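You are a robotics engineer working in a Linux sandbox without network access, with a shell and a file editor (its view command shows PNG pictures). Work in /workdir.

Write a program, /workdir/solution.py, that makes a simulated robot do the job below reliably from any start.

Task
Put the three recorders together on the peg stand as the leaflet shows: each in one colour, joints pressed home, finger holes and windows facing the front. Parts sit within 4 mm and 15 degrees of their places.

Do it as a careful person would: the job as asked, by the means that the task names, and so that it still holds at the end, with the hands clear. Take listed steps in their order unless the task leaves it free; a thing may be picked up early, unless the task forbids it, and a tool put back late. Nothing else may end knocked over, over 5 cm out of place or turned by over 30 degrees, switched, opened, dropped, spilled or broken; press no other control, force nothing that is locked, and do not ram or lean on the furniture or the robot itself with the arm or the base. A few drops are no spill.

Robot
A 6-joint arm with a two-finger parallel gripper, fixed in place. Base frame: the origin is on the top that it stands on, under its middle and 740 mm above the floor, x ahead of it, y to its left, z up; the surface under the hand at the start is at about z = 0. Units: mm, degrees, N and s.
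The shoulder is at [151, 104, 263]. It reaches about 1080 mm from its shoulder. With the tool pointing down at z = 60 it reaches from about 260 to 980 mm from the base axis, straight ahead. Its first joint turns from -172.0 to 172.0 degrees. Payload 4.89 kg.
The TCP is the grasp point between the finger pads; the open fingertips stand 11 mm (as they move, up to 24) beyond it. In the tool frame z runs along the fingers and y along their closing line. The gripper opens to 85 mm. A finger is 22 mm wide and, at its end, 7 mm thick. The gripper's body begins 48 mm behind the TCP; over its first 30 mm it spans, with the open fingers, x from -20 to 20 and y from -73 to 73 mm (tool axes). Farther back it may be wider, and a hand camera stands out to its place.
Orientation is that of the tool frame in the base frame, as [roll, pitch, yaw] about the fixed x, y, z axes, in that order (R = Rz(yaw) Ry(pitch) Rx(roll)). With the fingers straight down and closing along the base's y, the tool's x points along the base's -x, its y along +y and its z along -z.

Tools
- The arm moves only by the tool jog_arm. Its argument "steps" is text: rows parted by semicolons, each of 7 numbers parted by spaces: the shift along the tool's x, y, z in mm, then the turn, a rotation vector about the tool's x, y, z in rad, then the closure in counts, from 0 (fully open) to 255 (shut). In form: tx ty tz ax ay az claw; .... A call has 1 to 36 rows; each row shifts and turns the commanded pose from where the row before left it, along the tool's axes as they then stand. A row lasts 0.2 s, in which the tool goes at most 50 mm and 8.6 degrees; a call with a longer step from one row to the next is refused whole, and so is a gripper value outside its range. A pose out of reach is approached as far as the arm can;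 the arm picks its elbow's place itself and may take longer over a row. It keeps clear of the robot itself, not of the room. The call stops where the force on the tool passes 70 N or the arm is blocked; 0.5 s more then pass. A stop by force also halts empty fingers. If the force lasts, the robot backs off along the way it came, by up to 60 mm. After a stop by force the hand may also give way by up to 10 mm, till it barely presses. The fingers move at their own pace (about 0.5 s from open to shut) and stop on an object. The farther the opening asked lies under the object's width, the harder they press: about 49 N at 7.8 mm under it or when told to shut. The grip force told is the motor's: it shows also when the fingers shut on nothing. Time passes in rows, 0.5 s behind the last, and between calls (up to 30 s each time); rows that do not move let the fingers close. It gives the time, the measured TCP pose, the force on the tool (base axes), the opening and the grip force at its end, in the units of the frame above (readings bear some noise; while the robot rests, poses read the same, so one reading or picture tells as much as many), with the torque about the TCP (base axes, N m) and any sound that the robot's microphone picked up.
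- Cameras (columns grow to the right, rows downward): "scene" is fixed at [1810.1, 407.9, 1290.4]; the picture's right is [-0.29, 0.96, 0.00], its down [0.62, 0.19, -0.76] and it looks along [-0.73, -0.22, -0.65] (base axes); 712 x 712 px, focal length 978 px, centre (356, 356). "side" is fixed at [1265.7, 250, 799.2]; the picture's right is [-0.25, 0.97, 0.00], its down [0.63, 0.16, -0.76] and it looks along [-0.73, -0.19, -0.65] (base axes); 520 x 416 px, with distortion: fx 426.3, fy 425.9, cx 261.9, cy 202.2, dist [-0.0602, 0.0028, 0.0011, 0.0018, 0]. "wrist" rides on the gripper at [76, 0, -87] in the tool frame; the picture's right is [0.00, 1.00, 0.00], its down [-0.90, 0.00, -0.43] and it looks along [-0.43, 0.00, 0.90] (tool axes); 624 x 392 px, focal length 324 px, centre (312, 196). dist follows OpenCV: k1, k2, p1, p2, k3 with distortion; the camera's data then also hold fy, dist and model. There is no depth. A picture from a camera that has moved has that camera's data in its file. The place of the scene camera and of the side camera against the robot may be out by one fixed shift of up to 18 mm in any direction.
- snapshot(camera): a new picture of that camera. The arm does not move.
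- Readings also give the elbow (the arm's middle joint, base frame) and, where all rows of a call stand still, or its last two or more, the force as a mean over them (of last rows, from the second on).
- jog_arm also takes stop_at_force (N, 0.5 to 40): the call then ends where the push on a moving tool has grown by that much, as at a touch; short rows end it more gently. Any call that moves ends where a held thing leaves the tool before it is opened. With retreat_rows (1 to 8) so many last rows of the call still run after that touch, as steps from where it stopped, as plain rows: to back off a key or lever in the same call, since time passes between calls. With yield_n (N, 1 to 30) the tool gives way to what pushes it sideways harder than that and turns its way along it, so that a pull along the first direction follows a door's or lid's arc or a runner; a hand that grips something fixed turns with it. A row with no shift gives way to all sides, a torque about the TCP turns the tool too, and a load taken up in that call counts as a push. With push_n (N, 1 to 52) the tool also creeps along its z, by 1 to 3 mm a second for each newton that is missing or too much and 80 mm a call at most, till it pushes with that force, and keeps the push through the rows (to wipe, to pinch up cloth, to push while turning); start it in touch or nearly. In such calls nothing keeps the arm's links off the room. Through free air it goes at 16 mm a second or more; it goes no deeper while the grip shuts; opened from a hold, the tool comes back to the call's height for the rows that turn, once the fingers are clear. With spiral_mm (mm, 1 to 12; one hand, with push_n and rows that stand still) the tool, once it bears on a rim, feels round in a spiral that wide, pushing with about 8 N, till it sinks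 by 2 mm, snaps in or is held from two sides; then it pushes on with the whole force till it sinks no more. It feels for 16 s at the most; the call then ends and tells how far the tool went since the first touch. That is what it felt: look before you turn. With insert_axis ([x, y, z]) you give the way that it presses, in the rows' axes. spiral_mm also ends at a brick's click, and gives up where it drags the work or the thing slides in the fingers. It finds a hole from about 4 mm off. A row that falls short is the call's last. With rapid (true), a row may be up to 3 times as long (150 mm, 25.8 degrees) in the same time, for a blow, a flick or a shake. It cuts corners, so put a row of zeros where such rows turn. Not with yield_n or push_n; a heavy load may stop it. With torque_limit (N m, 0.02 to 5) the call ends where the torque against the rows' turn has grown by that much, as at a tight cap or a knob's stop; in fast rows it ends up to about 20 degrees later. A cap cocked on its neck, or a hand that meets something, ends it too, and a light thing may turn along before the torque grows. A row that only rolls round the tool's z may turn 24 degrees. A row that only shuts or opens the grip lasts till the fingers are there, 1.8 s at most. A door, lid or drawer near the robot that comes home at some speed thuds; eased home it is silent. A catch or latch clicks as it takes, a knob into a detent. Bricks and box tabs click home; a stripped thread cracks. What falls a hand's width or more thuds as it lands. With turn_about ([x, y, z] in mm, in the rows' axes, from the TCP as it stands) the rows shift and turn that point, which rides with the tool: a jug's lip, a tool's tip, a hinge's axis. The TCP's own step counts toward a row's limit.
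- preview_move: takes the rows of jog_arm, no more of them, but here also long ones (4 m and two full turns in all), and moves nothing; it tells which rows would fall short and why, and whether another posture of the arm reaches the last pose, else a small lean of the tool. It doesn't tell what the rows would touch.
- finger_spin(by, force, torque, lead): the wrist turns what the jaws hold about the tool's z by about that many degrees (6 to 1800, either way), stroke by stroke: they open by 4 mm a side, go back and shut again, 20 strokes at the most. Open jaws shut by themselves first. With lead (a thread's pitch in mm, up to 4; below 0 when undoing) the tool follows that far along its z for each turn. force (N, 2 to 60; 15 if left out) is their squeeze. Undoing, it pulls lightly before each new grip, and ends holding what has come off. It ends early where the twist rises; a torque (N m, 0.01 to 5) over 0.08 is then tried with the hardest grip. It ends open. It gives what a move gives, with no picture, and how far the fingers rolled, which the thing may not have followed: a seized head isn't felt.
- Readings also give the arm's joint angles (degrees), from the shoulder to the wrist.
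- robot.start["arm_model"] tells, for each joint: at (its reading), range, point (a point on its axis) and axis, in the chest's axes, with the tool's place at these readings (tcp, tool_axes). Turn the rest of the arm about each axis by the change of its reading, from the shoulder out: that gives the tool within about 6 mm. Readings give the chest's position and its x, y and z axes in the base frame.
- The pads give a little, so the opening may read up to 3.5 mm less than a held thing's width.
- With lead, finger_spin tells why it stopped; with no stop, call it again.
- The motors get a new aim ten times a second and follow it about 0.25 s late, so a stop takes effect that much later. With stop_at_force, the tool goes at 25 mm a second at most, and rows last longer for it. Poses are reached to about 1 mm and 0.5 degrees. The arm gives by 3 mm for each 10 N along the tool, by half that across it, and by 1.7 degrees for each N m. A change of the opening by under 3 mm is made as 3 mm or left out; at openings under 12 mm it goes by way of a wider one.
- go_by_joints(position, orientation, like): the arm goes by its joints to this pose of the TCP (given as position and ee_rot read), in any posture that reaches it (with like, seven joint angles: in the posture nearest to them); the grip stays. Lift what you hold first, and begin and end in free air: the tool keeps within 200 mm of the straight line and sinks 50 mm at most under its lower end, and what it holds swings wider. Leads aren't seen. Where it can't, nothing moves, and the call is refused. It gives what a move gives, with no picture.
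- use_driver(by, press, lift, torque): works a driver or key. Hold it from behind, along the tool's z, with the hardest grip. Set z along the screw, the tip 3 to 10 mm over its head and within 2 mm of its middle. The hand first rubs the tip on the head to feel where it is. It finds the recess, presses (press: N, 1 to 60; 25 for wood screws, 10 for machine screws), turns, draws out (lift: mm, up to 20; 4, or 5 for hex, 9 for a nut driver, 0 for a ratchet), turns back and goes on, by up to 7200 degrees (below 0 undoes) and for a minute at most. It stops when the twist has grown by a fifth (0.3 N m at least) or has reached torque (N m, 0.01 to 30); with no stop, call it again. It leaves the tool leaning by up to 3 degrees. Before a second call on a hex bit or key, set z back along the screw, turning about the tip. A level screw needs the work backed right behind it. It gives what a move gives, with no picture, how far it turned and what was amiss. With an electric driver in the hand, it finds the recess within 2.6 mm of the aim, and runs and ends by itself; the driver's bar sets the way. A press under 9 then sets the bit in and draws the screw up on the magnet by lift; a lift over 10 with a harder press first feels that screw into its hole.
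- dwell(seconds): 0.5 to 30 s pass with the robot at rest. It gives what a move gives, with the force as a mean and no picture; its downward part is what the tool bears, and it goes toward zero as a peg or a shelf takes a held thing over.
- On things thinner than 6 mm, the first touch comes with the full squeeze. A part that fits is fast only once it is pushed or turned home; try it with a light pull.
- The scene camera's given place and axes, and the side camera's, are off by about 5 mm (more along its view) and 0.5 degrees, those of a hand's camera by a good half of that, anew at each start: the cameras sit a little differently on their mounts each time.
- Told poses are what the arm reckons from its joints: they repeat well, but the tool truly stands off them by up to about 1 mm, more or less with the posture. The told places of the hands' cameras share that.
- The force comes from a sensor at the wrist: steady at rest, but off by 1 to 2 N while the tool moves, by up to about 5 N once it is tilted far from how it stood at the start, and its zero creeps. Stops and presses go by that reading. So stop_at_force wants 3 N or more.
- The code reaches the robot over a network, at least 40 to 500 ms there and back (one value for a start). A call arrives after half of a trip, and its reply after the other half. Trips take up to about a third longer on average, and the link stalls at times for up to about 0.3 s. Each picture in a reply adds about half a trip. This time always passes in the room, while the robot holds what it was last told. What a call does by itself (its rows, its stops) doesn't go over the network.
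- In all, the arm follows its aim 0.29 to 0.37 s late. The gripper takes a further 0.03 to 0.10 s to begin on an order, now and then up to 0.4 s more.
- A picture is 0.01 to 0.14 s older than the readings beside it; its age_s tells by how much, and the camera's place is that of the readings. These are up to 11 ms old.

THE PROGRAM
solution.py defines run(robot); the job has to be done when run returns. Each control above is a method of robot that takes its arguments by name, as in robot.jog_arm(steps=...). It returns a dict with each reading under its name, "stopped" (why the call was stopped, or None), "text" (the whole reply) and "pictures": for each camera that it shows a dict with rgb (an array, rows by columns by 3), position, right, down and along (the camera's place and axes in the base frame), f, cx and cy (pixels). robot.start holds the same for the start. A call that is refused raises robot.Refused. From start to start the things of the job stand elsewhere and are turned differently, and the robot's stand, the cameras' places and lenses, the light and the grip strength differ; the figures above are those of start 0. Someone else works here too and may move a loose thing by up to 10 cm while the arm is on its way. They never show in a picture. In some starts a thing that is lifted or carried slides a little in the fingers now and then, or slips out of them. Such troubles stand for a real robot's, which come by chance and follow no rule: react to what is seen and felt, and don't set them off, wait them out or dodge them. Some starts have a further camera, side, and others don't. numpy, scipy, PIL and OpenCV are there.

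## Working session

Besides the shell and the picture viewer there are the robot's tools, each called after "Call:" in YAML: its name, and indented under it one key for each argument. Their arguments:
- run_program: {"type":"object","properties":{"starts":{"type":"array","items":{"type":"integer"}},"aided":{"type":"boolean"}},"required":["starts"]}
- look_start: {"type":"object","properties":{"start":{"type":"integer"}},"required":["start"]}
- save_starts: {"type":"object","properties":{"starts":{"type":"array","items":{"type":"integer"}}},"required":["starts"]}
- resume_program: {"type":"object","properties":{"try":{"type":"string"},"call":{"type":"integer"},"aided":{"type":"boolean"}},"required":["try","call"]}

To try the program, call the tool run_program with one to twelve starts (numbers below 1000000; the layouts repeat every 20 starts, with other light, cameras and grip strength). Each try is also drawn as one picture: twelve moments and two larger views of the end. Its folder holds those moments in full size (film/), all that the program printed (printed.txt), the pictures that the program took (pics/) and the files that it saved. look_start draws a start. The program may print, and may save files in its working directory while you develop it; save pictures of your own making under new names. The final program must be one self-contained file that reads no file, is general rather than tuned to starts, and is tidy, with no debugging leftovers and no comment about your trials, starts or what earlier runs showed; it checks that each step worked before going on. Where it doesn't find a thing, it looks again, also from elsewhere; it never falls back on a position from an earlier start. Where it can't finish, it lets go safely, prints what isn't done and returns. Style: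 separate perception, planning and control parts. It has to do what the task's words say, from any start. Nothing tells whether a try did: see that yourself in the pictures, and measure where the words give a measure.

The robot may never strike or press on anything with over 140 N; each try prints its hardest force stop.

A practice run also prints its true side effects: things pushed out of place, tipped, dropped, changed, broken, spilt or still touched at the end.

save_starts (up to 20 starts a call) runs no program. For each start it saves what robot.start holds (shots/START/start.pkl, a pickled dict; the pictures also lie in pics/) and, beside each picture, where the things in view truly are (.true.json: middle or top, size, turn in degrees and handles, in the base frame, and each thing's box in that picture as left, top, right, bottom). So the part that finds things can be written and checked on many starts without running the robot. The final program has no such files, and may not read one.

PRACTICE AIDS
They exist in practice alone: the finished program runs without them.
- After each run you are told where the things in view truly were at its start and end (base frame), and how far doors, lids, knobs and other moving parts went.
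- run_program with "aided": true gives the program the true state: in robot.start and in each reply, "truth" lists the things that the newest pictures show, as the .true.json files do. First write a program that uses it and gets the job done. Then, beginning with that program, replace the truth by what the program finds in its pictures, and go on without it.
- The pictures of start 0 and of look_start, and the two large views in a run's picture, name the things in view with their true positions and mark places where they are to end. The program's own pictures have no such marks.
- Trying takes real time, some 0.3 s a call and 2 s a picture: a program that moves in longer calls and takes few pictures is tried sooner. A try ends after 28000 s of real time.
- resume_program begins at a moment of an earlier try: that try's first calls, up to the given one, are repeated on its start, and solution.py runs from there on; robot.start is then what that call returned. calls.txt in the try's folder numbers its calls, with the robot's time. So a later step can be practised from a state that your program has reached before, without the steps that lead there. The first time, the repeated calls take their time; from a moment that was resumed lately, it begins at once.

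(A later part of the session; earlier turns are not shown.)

```bash
cd /workdir && ls && ls dev dev/src && md5sum solution.py dev/final_032.py && wc -l dev/final_032.py dev/src/*
```

```text
dev
pics
runs
shots
solution.py
start0
dev:
a.py
acc.pkl
b_board.py
b_card2.py
b_cards.py
b_drops.py
b_fallen.py
b_find.py
b_front.py
b_held.py
b_held2.py
b_leaf.py
b_mnt.py
b_plan.py
b_scene.py
b_scene_old.py
b_sh.py
b_slip.py
b_slip2.py
b_sway.py
b_tq.py
b_turn.py
b_twist.py
b_wall.py
base.py
build.sh
c1.py
c2.py
c3.py
c4.py
c5.py
c6.py
c7.py
c8.py
c9.py
cal0.py
calls.py
e.py
end032.png
end033.png
final_032.py
g.py
h.py
l.sh
m.py
mont.py
o.png
res.pkl
sc0.png
sc1.png
sc2.png
sc3.png
sc4.png
sc_0.pkl
sc_1.pkl
sc_10.pkl
sc_11.pkl
sc_12.pkl
sc_14.pkl
sc_2.pkl
sc_3.pkl
sc_4.pkl
sc_5.pkl
sc_7.pkl
sc_8.pkl
sc_9.pkl
src
src_026
src_027
src_030
src_032
src_before_cards
sub.py
survey_collect.py
t.py
u.py
v_sight.py
x_c2.py
x_cards.py
x_fault.py
x_log.py
x_ov.py
x_prev.py
x_res.py
x_sh.py
x_sweep.py
x_tmp.py
x_wall.py
z.png

dev/src:
10_geometry.py
20_models.py
30_view.py
32_stand.py
34_fit.py
36_detect.py
38_scene.py
40_kinematics.py
44_planner.py
50_control.py
60_job.py
c07020e520b3caaf61a6c4f1fecd9a2d  solution.py
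6e783830a71a2329fe51687f1bd4e927  dev/final_032.py
  2346 dev/final_032.py
   118 dev/src/10_geometry.py
   200 dev/src/20_models.py
   110 dev/src/30_view.py
   129 dev/src/32_stand.py
   188 dev/src/34_fit.py
   223 dev/src/36_detect.py
   269 dev/src/38_scene.py
   110 dev/src/40_kinematics.py
   366 dev/src/44_planner.py
   132 dev/src/50_control.py
   519 dev/src/60_job.py
  4710 total
```

```bash
cd /workdir && diff -r dev/src_032 dev/src; cat dev/build.sh
```

```text
diff -r dev/src_032/44_planner.py dev/src/44_planner.py
203,209c203,218
<     def _pusher(self, tip, way, obstacles, least):
<         """The cost, if it is less, and the first pose for moving the shut fingers' tip this way."""
<         best = None
<         for turn, lean, aside in itertools.product(range(0, 360, 30), range(-48, 49, 12), (0, 6, -6)):
<             axes = hand_down(heading(way) + turn, lean)
<             touch = tip + aside * level(heading(way) + 90)
<             tool = make_pose(touch - finger_tip(0.0) * axes[:, 2], axes)
---
>     # ---- Joints that lie too close to something to be taken ----
> 
>     def _hemmed(self, centres, radii, obstacles):
>         """The share of these balls that run into a joint, a post, a card or the side of a slab."""
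>         scene, balls = self.scene, np.column_stack([centres, radii])
>         return np.mean((gaps_between(balls, obstacles).min(1) < 0.0)
>                        | [scene.card_gap(ball[None]) < 0.0 for ball in balls]
>                        | (scene.ground(centres, balls[:, 3:]) > centres[:, 2] - 6.0))
> 
>     def _pusher(self, tip, legs, obstacles, least):
>         """The cost, if it is less, and the first pose for taking the shut fingers' tip this way."""
>         best, stages = None, (0.0, sum(legs), legs[0], legs[0] / 2, legs[0] + legs[1] / 2)
>         for turn, lean, aside in itertools.product(range(0, 360, 30), range(-48, 49, 12), (0, 5, -5)):
>             axes = hand_down(heading(legs[0]) + turn, lean)
>             tool = make_pose(tip + aside * level(heading(legs[0]) + 90.0), axes)
>             tool = shifted(tool, 11.0 * abs(axes[2, 0]) * UP - finger_tip(0.0) * axes[:, 2])
211c220
<             for share in (0.0, 0.5, 1.0):
---
>             for stage in stages:
213c222
<                     cost += self.risk(shifted(tool, share * way), obstacles, 0.0) / 2
---
>                     cost += self.risk(shifted(tool, stage), obstacles, 0.0) / len(stages)
219,221c228,234
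<         """Where shut fingers begin to push a lying joint lengthwise, and their way; or None."""
<         scene, obstacles = self.scene, self.scene.obstacles(part)
<         ends = apply(part.pose, np.outer([0.0, part.shape.length], UP))
---
>         """Where shut fingers begin to push a lying joint by one end, and their way; or None.
> 
>         They meet that end along the bore and then veer, which draws it out into the open.
>         A wide end follows them all the way; a thin one soon slides off, so they veer late.
>         """
>         shape, obstacles = part.shape, self.scene.obstacles(part)
>         own, ends = shape.balls(part.pose), apply(part.pose, shape.rings[[0, -1]].mean(1))
223,227c236,244
<         for (rear, front), stroke in itertools.product((ends, ends[::-1]), (120, 90, 60, 30)):
<             ahead = level(heading(front - rear))
<             moved = part.shape.balls(shifted(part.pose, stroke * ahead))
<             if (min(gaps_between(moved, obstacles).min(), scene.card_gap(moved)) < 0.0
<                     or np.any(scene.ground(moved[:, :3]) > moved[:, 2] - 5.0)):
---
>         for end, share, veer in itertools.product((0, 1), (0.7, 0.45, 0.25), (32, -32, 0)):
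>             ahead, aside, onward = (level(heading(part.pose[:3, 2]) + 180.0 * end + turn)
>                                     for turn in (0, 90, veer))
>             stroke = share * shape.length
>             drawn = stroke if shape.sections[-end, 1] > 12.0 else 20.0
>             legs = (20.0 + stroke - drawn) * ahead, drawn * onward
>             lag = np.outer((own[:, :3] - ends[end]) @ ahead / shape.length, legs[1] @ aside * aside)
>             moved = own[:, :3] + sum(legs) - 10.0 * ahead - lag
>             if self._hemmed(moved, own[:, 3] / 2, obstacles) > 0.0:
229,232c246,249
<             hemmed = np.mean(scene.ground(moved[:, :3], 20.0) > 0.0)
<             drawback = 200.0 * max(hemmed, 0.6) - 0.3 * stroke * np.sign(hemmed - 0.6)
<             tip, way = rear - 20.0 * ahead - 3.0 * UP, (stroke + 20.0) * ahead
<             cost, tool = self._pusher(tip, way, obstacles, least - drawback)
---
>             drawback = sum(70.0 * self._hemmed(moved + offset * aside, own[:, 3], obstacles)
>                            for offset in (-40, -25, -10, 10, 25, 40)) - 20.0 * share
>             tip = np.append(ends[end, :2], own[-end, 2] - shape.radius + 5.0) - 20.0 * ahead
>             cost, tool = self._pusher(tip, legs, obstacles, least - drawback)
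234c251
<                 best, least = (tool, way), cost + drawback
---
>                 best, least = (tool, legs), cost + drawback
diff -r dev/src_032/60_job.py dev/src/60_job.py
279c279
<         """Push a joint along whatever it lies against, toward the open table."""
---
>         """Push a joint away from whatever it lies against, toward the open table."""
283c283
<         tool, way = plan
---
>         tool, (first, second) = plan
288,290c288,291
<         part.pose = shifted(part.pose, way)
<         arm.feel(way, 6.0, step=4.0)
<         back = shifted(arm.aim, -5.0 * unit(way))
---
>         part.pose = shifted(part.pose, second)
>         if not arm.feel(first, 6.0, step=4.0):
>             arm.feel(second, 6.0, step=4.0)
>         back = shifted(arm.aim, -5.0 * unit(first))
#!/bin/bash
# usage: build.sh [tail.py]
cd /workdir; cat dev/src/*.py > solution.py; [ -n "$1" ] && cat $1 >> solution.py; python -c "import ast;ast.parse(open('/workdir/solution.py').read())"
```

```bash
cd /workdir && cp dev/final_032.py solution.py && cat dev/src/60_job.py
```

```text
# ======================================================================================
# The job
# ======================================================================================

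ATTEMPTS = 7
PROBES = 15        # at so many places a joint is offered to its seat before a new look
TURN_LIMIT = 9.0   # a recorder with a joint whose front is off by more is turned right
SHIFT_LIMIT = 2.8  # a joint that is farther off its seat is set right


class Job:
    def __init__(self, robot):
        self.arm = Arm(robot)
        self.scene = Scene()
        self.kinematics = Kinematics(robot.start)
        self.planner = Planner(self.kinematics, self.scene)
        self.troubles = (Setback, robot.Refused)
        self.lookouts = []
        self.hold = None

    # ---- Going and looking ----

    def go(self, goal):
        route = self.planner.route(self.arm.aim, goal, self.arm.gap, self.hold)
        if route is None:
            raise Setback("no route leads there")
        self.arm.follow(route)

    def reaches(self, viewpoint):
        """Try to go to a viewpoint; tells whether the camera got there."""
        if viewpoint is None:
            return False
        try:
            self.go(viewpoint)
        except self.troubles:
            return False
        return True

    def look(self):
        view = View(self.arm.picture(), self.scene.camera, self.arm.pose, self.arm.gap)
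        self.scene.take_in(view)
        return view

    def look_around(self, centre, height, offset, count=5):
        """Go round a place, beginning at the nearer end of the ring, and yield the pictures."""
        poses = self.planner.ring(centre, height, offset, count)
        ways = [abs(self.kinematics.joints(pose) - self.arm.joints).max() for pose in poses]
        for pose in poses if ways[:1] < ways[-1:] else reversed(poses):
            if self.reaches(self.planner.above(pose, self.arm.gap, self.hold)):
                yield self.look()

    def stand_clear(self):
        """Rise over all that may be on the table, and swing away from the robot's post."""
        arm, kinematics = self.arm, self.kinematics
        with contextlib.suppress(*self.troubles):
            arm.follow([shifted(arm.aim, max(CEILING + 30.0 - arm.aim[2, 3], 0.0) * UP)])
        joints = np.maximum(arm.joints, kinematics.low + 18.0)
        self.lookouts = list(self.planner.lookouts(joints[0]))
        arm.follow(kinematics.sweep(arm.joints, joints))

    def overview(self):
        """Look for cards from where the arm first stood, without swinging its shoulder."""
        self.arm.open(WIDE)
        self.scene.views = []
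        for pose in self.lookouts:
            if self.reaches(pose):
                self.look()
        self.scene.find_cards(self.kinematics.shoulder)
        self.kinematics.keep_off(self.scene.card_rims())

    def find_stand(self, near):
        for place in self.planner.stations(near):
            if any(view.dots >= 2 for view in self.look_around(place, 440.0, 0.0, 4)):
                return
        raise Setback("the peg stand is nowhere to be seen")

    def examine(self, centres, height=390.0):
        """Look at places from all sides, for boards, joints and free space."""
        self.arm.open(WIDE)
        views = [view for centre in centres for view in self.look_around(centre, height, height / 3)]
        if len(views) < 3:
            return
        for centre in centres:
            self.scene.find_boards(centre, 300.0)
        self.scene.find_joints(centres)
        for view in views:
            self.scene.carve(view)

    def survey(self):
        scene = self.scene
        self.find_stand(self.arm.pose[:3, 3])
        views = list(self.look_around(scene.stand.pose[:3, 3], 400.0, 100.0))
        if sum(view.dots >= 2 for view in views) < 2:
            raise Setback("the peg stand does not show well")
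        centre = scene.stand.pose[:3, 3]
        scene.space = FreeSpace(centre, views)
        scene.find_boards(centre, 620.0)
        scene.find_cards(self.kinematics.shoulder)
        examined = [centre]
        for spare in self.planner.stations(centre)[:7]:
            if scene.missing():
                boards = [pose[:3, 3] for pose in scene.boards
                          if cdist([pose[:3, 3]], examined).min() > 100.0]
                places = sorted(boards, key=self.kinematics.bearing) or [spare]
                self.examine(places)
                examined += places
        for view in views:
            scene.carve(view)

    def search(self, part):
        """Find a joint anew: from close by where it was last seen, then farther and farther off."""
        scene = self.scene
        part.lose()
        scene.views = []
        first = (scene.stand.pose[:3, 3] if part.last_seen is None else part.last_seen) * [1, 1, 0]
        stations = self.planner.stations(first)
        for places, height in (([first], 240.0), (stations, 390.0), (stations[:5], 300.0)):
            for place in places:
                self.examine([place], height)
                if part.pose is not None:
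                    return
        raise Impasse("it is nowhere to be seen")

    def find_front(self, part):
        """Look at a standing joint from the likeliest sides until its holes show."""
        target = part.pose[:3, 3] + part.shape.marks[0][0] * UP
        untried = np.ones(len(FRONT_ANGLES), bool)
        while not part.front_known:
            promise = front_promise(part.evidence)
            if not untried.any():
                part.pose = spun(make_pose(part.pose[:3, 3]), FRONT_ANGLES[np.argmax(promise)])
                return
            azimuth = FRONT_ANGLES[untried][np.argmax(promise[untried])]
            untried &= np.abs(wrap(FRONT_ANGLES - azimuth)) > 25.0
            if self.reaches(self.planner.close_view(target, azimuth, part)):
                self.confirm(part)

    def confirm(self, part):
        """Check in a new picture that a loose joint is where it was, and refine its pose."""
        view = self.look()
        if not self.scene.covers(view, part):
            return
        pose = (self.scene.sight if part.upright else self.scene.sight_lying)(part, view)
        if pose is None:
            part.lose()
            raise Setback("it is no longer where it was")
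        part.pose = pose

    # ---- Making room for the shoulder ----

    def slide(self, card, goal):
        """Pinch a card by its upper edge and draw it over the table to this place."""
        arm, shift = self.arm, (goal - card.pose)[:3, 3] * [1, 1, 0]
        tool = self.planner.card_grasp(card, shift)
        if tool is None:
            raise Setback("the hand cannot take it")
        back = -PINCH_DEPTH * tool[:3, 2]
        self.go(self.planner.above(shifted(tool, back), arm.gap))
        arm.open(AJAR)
        arm.follow([shifted(tool, back)], step=20.0)
        try:
            if arm.feel(-back, 5.0, step=5.0):
                raise Setback("the hand met something on its way to it")
            arm.shut()
            stuck = arm.feel(shift, 15.0, step=4.0)
            card.pose = shifted(card.pose, (arm.pose - tool)[:3, 3] * [1, 1, 0])
            self.kinematics.keep_off(self.scene.card_rims())
            if stuck:
                raise Setback("it does not slide")
        finally:
            arm.open(AJAR)
            arm.follow([shifted(arm.aim, back)], step=15.0)

    def arrange_cards(self, goal_of):
        """Slide cards to their goals until pictures show none that has one; gives those left."""
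        for rounds_left in (3, 2, 1, 0):
            self.overview()
            goals = {card: goal_of(card) for card in self.scene.cards}
            amiss = [card for card, goal in goals.items() if goal is not None]
            if not amiss or not rounds_left:
                return amiss
            for card in amiss:
                card.home = card.pose if card.home is None else card.home
                self.attempt(functools.partial(self.slide, goal=goals[card]), card, tries=1)

    def make_room(self):
        """Move cards out of the shoulder's way. One that stays there is light and will yield."""
        stayed = self.arrange_cards(self.planner.clear_place)
        self.kinematics.keep_off(self.scene.card_rims(*stayed))

    def put_cards_back(self):
        if any(card.home is not None for card in self.scene.cards):
            self.arrange_cards(lambda card: card.home if card.astray else None)

    # ---- Taking and leaving ----

    def approach(self, hold):
        """Bring the open fingers over a loose joint, with a look from high up and one from near."""
        part, planned = hold.part, hold.tool_for(hold.part.pose)
        self.go(self.planner.above(planned, WIDE))
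        self.arm.open(AJAR)
        for _ in range(2):
            before = part.pose
            self.confirm(part)
            if not part.upright:  # the hand does not follow a lying joint's roll
                hold.offset = spun(hold.offset, turn_between(before, part.pose)[2])
            if separation(hold.tool_for(part.pose), planned)[1] > 15.0:
                raise Setback("it is turned otherwise than it seemed")
            self.arm.follow([shifted(hold.tool_for(part.pose), hold.rise * UP)], step=25.0)

    def reach_down(self, tool, last):
        """Go down to a pose from straight above it, feeling the way for the last part."""
        self.arm.settle(shifted(tool, last * UP))
        if self.arm.lower(last, 6.0, step=5.0):
            self.planner.blocked.append(tool)
            raise Setback("the hand met something on its way down")

    def grip(self, hold):
        """From straight above: reach down round the joint and shut the fingers on it."""
        part, arm = hold.part, self.arm
        self.reach_down(hold.tool_for(part.pose), hold.rise)
        arm.shut()
        self.scene.views = []
        if not 16.0 < arm.gap < 2 * part.shape.radius + 3.0:
            raise Setback("the fingers did not close on it")
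        self.hold = Hold(part, centred(invert(arm.pose) @ part.pose), part.pose,
                         hold.fits_seat and part.front_known)

    def take(self, hold):
        part, arm = hold.part, self.arm
        self.approach(hold)
        unloaded = arm.weigh()
        try:
            self.grip(hold)
        finally:
            part.lose()
        arm.follow([shifted(arm.aim, 8.0 * UP)], step=4.0)
        if unloaded - arm.weigh() > 3.0:
            arm.follow([shifted(arm.aim, -8.0 * UP)], step=4.0)
            self.hold = None
            raise Setback("something else comes up with it")
        arm.follow([shifted(arm.aim, 37.0 * UP)], step=12.0)

    def hover(self, pose):
        """Bring the held joint over a pose and see how it sits in the fingers."""
        self.go(self.planner.above(self.hold.tool_for(pose), self.arm.gap, self.hold))
        view = self.look()
        if not self.arm.holding:
            raise Setback("it slipped out of the fingers")
        self.scene.sight_held(self.hold, view)
        return view

    def release(self, unloaded):
        """Let go of a joint that rests on something, and rise clear of it."""
        hold, arm = self.hold, self.arm
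        arm.ease_off(unloaded)
        hold.part.pose = arm.pose @ hold.offset
        self.hold, self.scene.views = None, []
        arm.open(AJAR)
        arm.follow([shifted(arm.aim, hold.rise * UP)], step=15.0)

    def put_down(self):
        """Leave the held joint on the bare table, standing if it can; else where it came from."""
        hold, arm = self.hold, self.arm
        pose = self.planner.standing_place(hold, hold.part.last_seen)
        if pose is None:
            pose = self.planner.lying_place(hold, hold.part.last_seen)
        if pose is None:
            pose = hold.origin
        self.hover(pose)
        arm.settle(shifted(hold.tool_for(pose), 25.0 * UP))
        unloaded = arm.push
        if not arm.lower(40.0, 3.5, step=1.5) or not arm.holding:
            raise Setback("it did not meet the table")
        self.release(unloaded)
        hold.part.pose = pose

    def shove(self, part):
        """Push a joint away from whatever it lies against, toward the open table."""
        arm, plan = self.arm, self.planner.shove(part)
        if plan is None:
            raise Impasse("it lies where the hand cannot take it")
        tool, (first, second) = plan
        self.go(self.planner.above(tool, arm.gap))
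        self.confirm(part)
        arm.shut()
        self.reach_down(tool, 45.0)
        part.pose = shifted(part.pose, second)
        if not arm.feel(first, 6.0, step=4.0):
            arm.feel(second, 6.0, step=4.0)
        back = shifted(arm.aim, -5.0 * unit(first))
        arm.follow([back, self.planner.above(back, WIDE)], step=15.0)

    def stand_up(self, part):
        """See to it that the joint is found and stands upright."""
        if self.hold is not None:
            self.put_down()
        for _ in range(6):
            if part.pose is None or not part.upright:
                self.search(part)
            if part.upright:
                return
            hold = self.planner.righting_grasp(part)
            if hold is None:
                self.shove(part)
            else:
                self.take(hold)
                self.put_down()
        raise Impasse("it does not get upright")

    def fetch(self, part):
        self.stand_up(part)
        self.find_front(part)
        direct = self.planner.upright_grasp(part, self.scene.seat(part))
        hold = direct or self.planner.upright_grasp(part, part.pose)
        if hold is None:
            raise Impasse("it stands where the hand cannot take it")
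        hold.fits_seat = hold is direct
        self.take(hold)
        if not self.hold.fits_seat:
            raise Setback("it has to stand elsewhere first")

    # ---- Fitting ----

    def shortfall(self):
        """How far the held joint still is above its place, unless it has slid in the fingers."""
        return (self.arm.pose @ self.hold.offset)[2, 3] - self.hold.part.shape.home

    def line_up(self):
        """Bring the held joint over its seat, and see there that the stand has not moved."""
        hold, scene = self.hold, self.scene
        if not self.hover(scene.seat(hold.part)).dots:
            self.find_stand(scene.stand.pose[:3, 3])
        if np.linalg.norm((hold.tool_for(scene.seat(hold.part)) - self.arm.pose)[:2, 3]) > 8.0:
            self.hover(scene.seat(hold.part))

    def enters(self, unloaded, known_rim):
        """Lower the held joint into touch; tells whether it is in the mouth or a push gets it in.

        At the height of a rim that it has met before, the push is a light one.
        """
        arm, travel = self.arm, self.hold.part.shape.travel
        for _ in range(4):
            if not arm.lower(self.shortfall() - travel + 20.0, 4.0) or not arm.holding:
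                break
            touched = self.shortfall()
            if touched < travel - 3.0:
                return True
            arm.bear_down(2.5)
            if touched - self.shortfall() > 1.2 and arm.push - unloaded < 3.0:
                continue  # it only grazed something
            force = 20.0 if touched < known_rim - 2.0 else 9.0
            for _ in range(8):
                if touched - self.shortfall() < 4.5 and arm.push - unloaded < force:
                    arm.bear_down(2.5)
            return touched - self.shortfall() >= 4.5
        raise Setback("it did not meet its seat")

    def engage(self):
        """Set the held joint into the mouth of its seat; gives the push read while unloaded.

        Where it meets a rim, it is lifted and set down a little aside, so that nothing is dragged.
        """
        hold, arm, shape = self.hold, self.arm, self.hold.part.shape
        seat, search, rims = self.scene.seat(hold.part), MouthSearch(arm.pose), []
        peg = max(PEG_TOP - shape.home - shape.travel, 0.0)  # how far it stands out of the mouth
        height = shape.travel + peg + 45.0
        for _ in range(PROBES):
            arm.settle(shifted(hold.tool_for(seat), search.best() + height * UP))
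            unloaded, wrench = arm.push, arm.wrench
            if self.enters(unloaded, min(rims, default=math.inf)):
                return unloaded
            rims.append(self.shortfall())
            end = (arm.pose @ hold.offset)[:3, 3]
            aside, lever = (end - seat[:3, 3]) * [1, 1, 0], arm.touch_point(wrench, end[2]) - end
            hint = 1.5 * lever / max(np.linalg.norm(lever), 9.0)
            if not peg:
                search.miss(aside, MOUTH_PLAY, hint)
            elif rims[-1] > shape.travel + peg / 2:
                search.miss(aside, PEG_PLAY, np.zeros(3))
            else:
                search.near(aside, PEG_PLAY)
                search.miss(aside, MOUTH_PLAY, -hint)
            height = max(*rims, shape.travel + peg) + 6.0
            arm.follow([shifted(arm.pose, (height - rims[-1]) * UP)], step=15.0)
        raise Setback("it did not enter its seat")

    def press_home(self, unloaded):
        """Push the held joint down until it snaps in or will go no farther, and let go of it."""
        arm, part = self.arm, self.hold.part
        if not (part.felt_home or arm.snapped):
            arm.lower(max(self.shortfall(), 1.0), 25.0, step=5.0)
        for _ in range(40):
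            part.felt_home |= arm.snapped
            firm = part.shape.firm if self.shortfall() < 2.0 else 58.0
            if part.felt_home or arm.push - unloaded > firm or not arm.holding:
                break
            arm.bear_down(3.0)
        if not part.felt_home and self.shortfall() > part.shape.travel - 4.0:
            raise Setback("it does not go down")
        part.mounted = True
        self.release(unloaded)
        part.pose = self.scene.seat(part)

    def inspect(self, part):
        """A mounted joint's shift off its seat and its turn off the front, as far as they show."""
        target = self.scene.seat(part)[:3, 3] + part.shape.marks[0][0] * UP
        shift = None
        for side in (0, 30, -30):
            front = heading(self.scene.stand.pose[:3, 0])
            if self.reaches(self.planner.close_view(target, front + side, part)):
                seen, turn = self.scene.sight_mounted(part, self.look())
                shift = shift if seen is None else seen
                if turn is not None:
                    return shift, turn
        return shift, None

    def true_up(self, part):
        """Look at a newly mounted joint and those under it; press, right and turn what is amiss."""
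        for _ in range(3):
            shifts, turns = zip(*[self.inspect(joint) for joint in self.scene.below(part) + [part]])
            if shifts[-1] is None and not part.felt_home:
                part.lose()
                raise Setback("it does not show on the stand")
            shift = np.zeros(3) if shifts[-1] is None else shifts[-1]
            turns = [turn for turn in turns if turn is not None] or [0.0]
            twist = -(max(turns) + min(turns)) / 2 * (np.abs(turns).max() > TURN_LIMIT)
            if np.linalg.norm(shift) < SHIFT_LIMIT and abs(twist) < 3.0:
                return
            seat = self.scene.seat(part)
            part.pose = shifted(seat, shift)
            hold = self.planner.upright_grasp(part, spun(seat, twist))
            if hold is None:
                return
            self.go(self.planner.above(hold.tool_for(part.pose), self.arm.gap))
            self.arm.open(AJAR)
            unloaded = self.arm.push
            self.grip(hold)
            self.arm.follow([self.hold.tool_for(spun(shifted(seat, shift * UP), twist))])
            self.press_home(unloaded)

    def mount(self, part):
        hold = self.hold
        if not part.mounted:
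            if hold is None or hold.part is not part or not hold.fits_seat or hold.misses > 1:
                self.fetch(part)
            self.line_up()
            self.press_home(self.engage())
        self.true_up(part)

    # ---- The whole ----

    def recover(self):
        """After a setback: rise out of any touch, and note a joint that has left the fingers."""
        arm = self.arm
        if self.hold is not None and not arm.holding:
            self.hold.part.last_seen = arm.pose[:3, 3]
            self.hold = None
        if self.hold is not None:
            self.hold.misses += 1
        with contextlib.suppress(*self.troubles):
            if self.hold is None:
                arm.open(max(AJAR, arm.gap))
            arm.follow([self.planner.above(arm.aim, arm.gap, self.hold)], step=15.0)

    def attempt(self, step, *parts, tries=ATTEMPTS):
        """Do a step, going back to it after setbacks; tells whether it was done."""
        for _ in range(tries):
            try:
                step(*parts)
                return True
            except Exception as trouble:
                print(*parts, trouble, sep=": ")
                self.recover()
                if isinstance(trouble, Impasse):
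                    break
        return False

    def mount_all(self, shape):
        """Mount the joints of one kind whose seats are ready, those that stand first."""
        scene = self.scene
        ready = [part for part in scene.parts if part.shape is shape and not part.mounted
                 and all(lower.mounted for lower in scene.below(part))]
        for part in scene.parts if ready and shape is not FOOT else ():
            if part.pose is not None and not part.upright and self.planner.gets_harder(part):
                self.attempt(self.stand_up, part)
        for part in sorted(ready, key=lambda part: part.pose is None or not part.upright):
            self.attempt(self.mount, part)

    def assemble(self):
        self.attempt(self.stand_clear, tries=2)
        self.attempt(self.make_room, tries=2)
        if not self.attempt(self.survey):
            return
        for shape in SHAPES * 2:  # what is left over gets a second turn after the rest
            self.mount_all(shape)
        for part in self.scene.parts:
            if part.shape is HEAD and part.mounted:
                self.attempt(self.mount, part)

    def finish(self):
        """Leave whatever is still held, take the hand away and tell what is not done."""
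        if self.hold is not None:
            self.attempt(lambda: self.hold is None or self.put_down())
        self.attempt(self.put_cards_back, tries=2)
        rise = max(480.0 - self.arm.aim[2, 3], 0.0)
        self.reaches(self.kinematics.within_reach(shifted(self.arm.aim, rise * UP)))
        for part in self.scene.parts:
            if not part.mounted:
                print(f"Not done: the {part} is not on the stand.")
        for card in self.scene.cards:
            if card.astray:
                print(f"Not done: a {card} is not back in its place.")


def run(robot):
    job = Job(robot)
    job.attempt(job.assemble, tries=1)
    job.finish()
```

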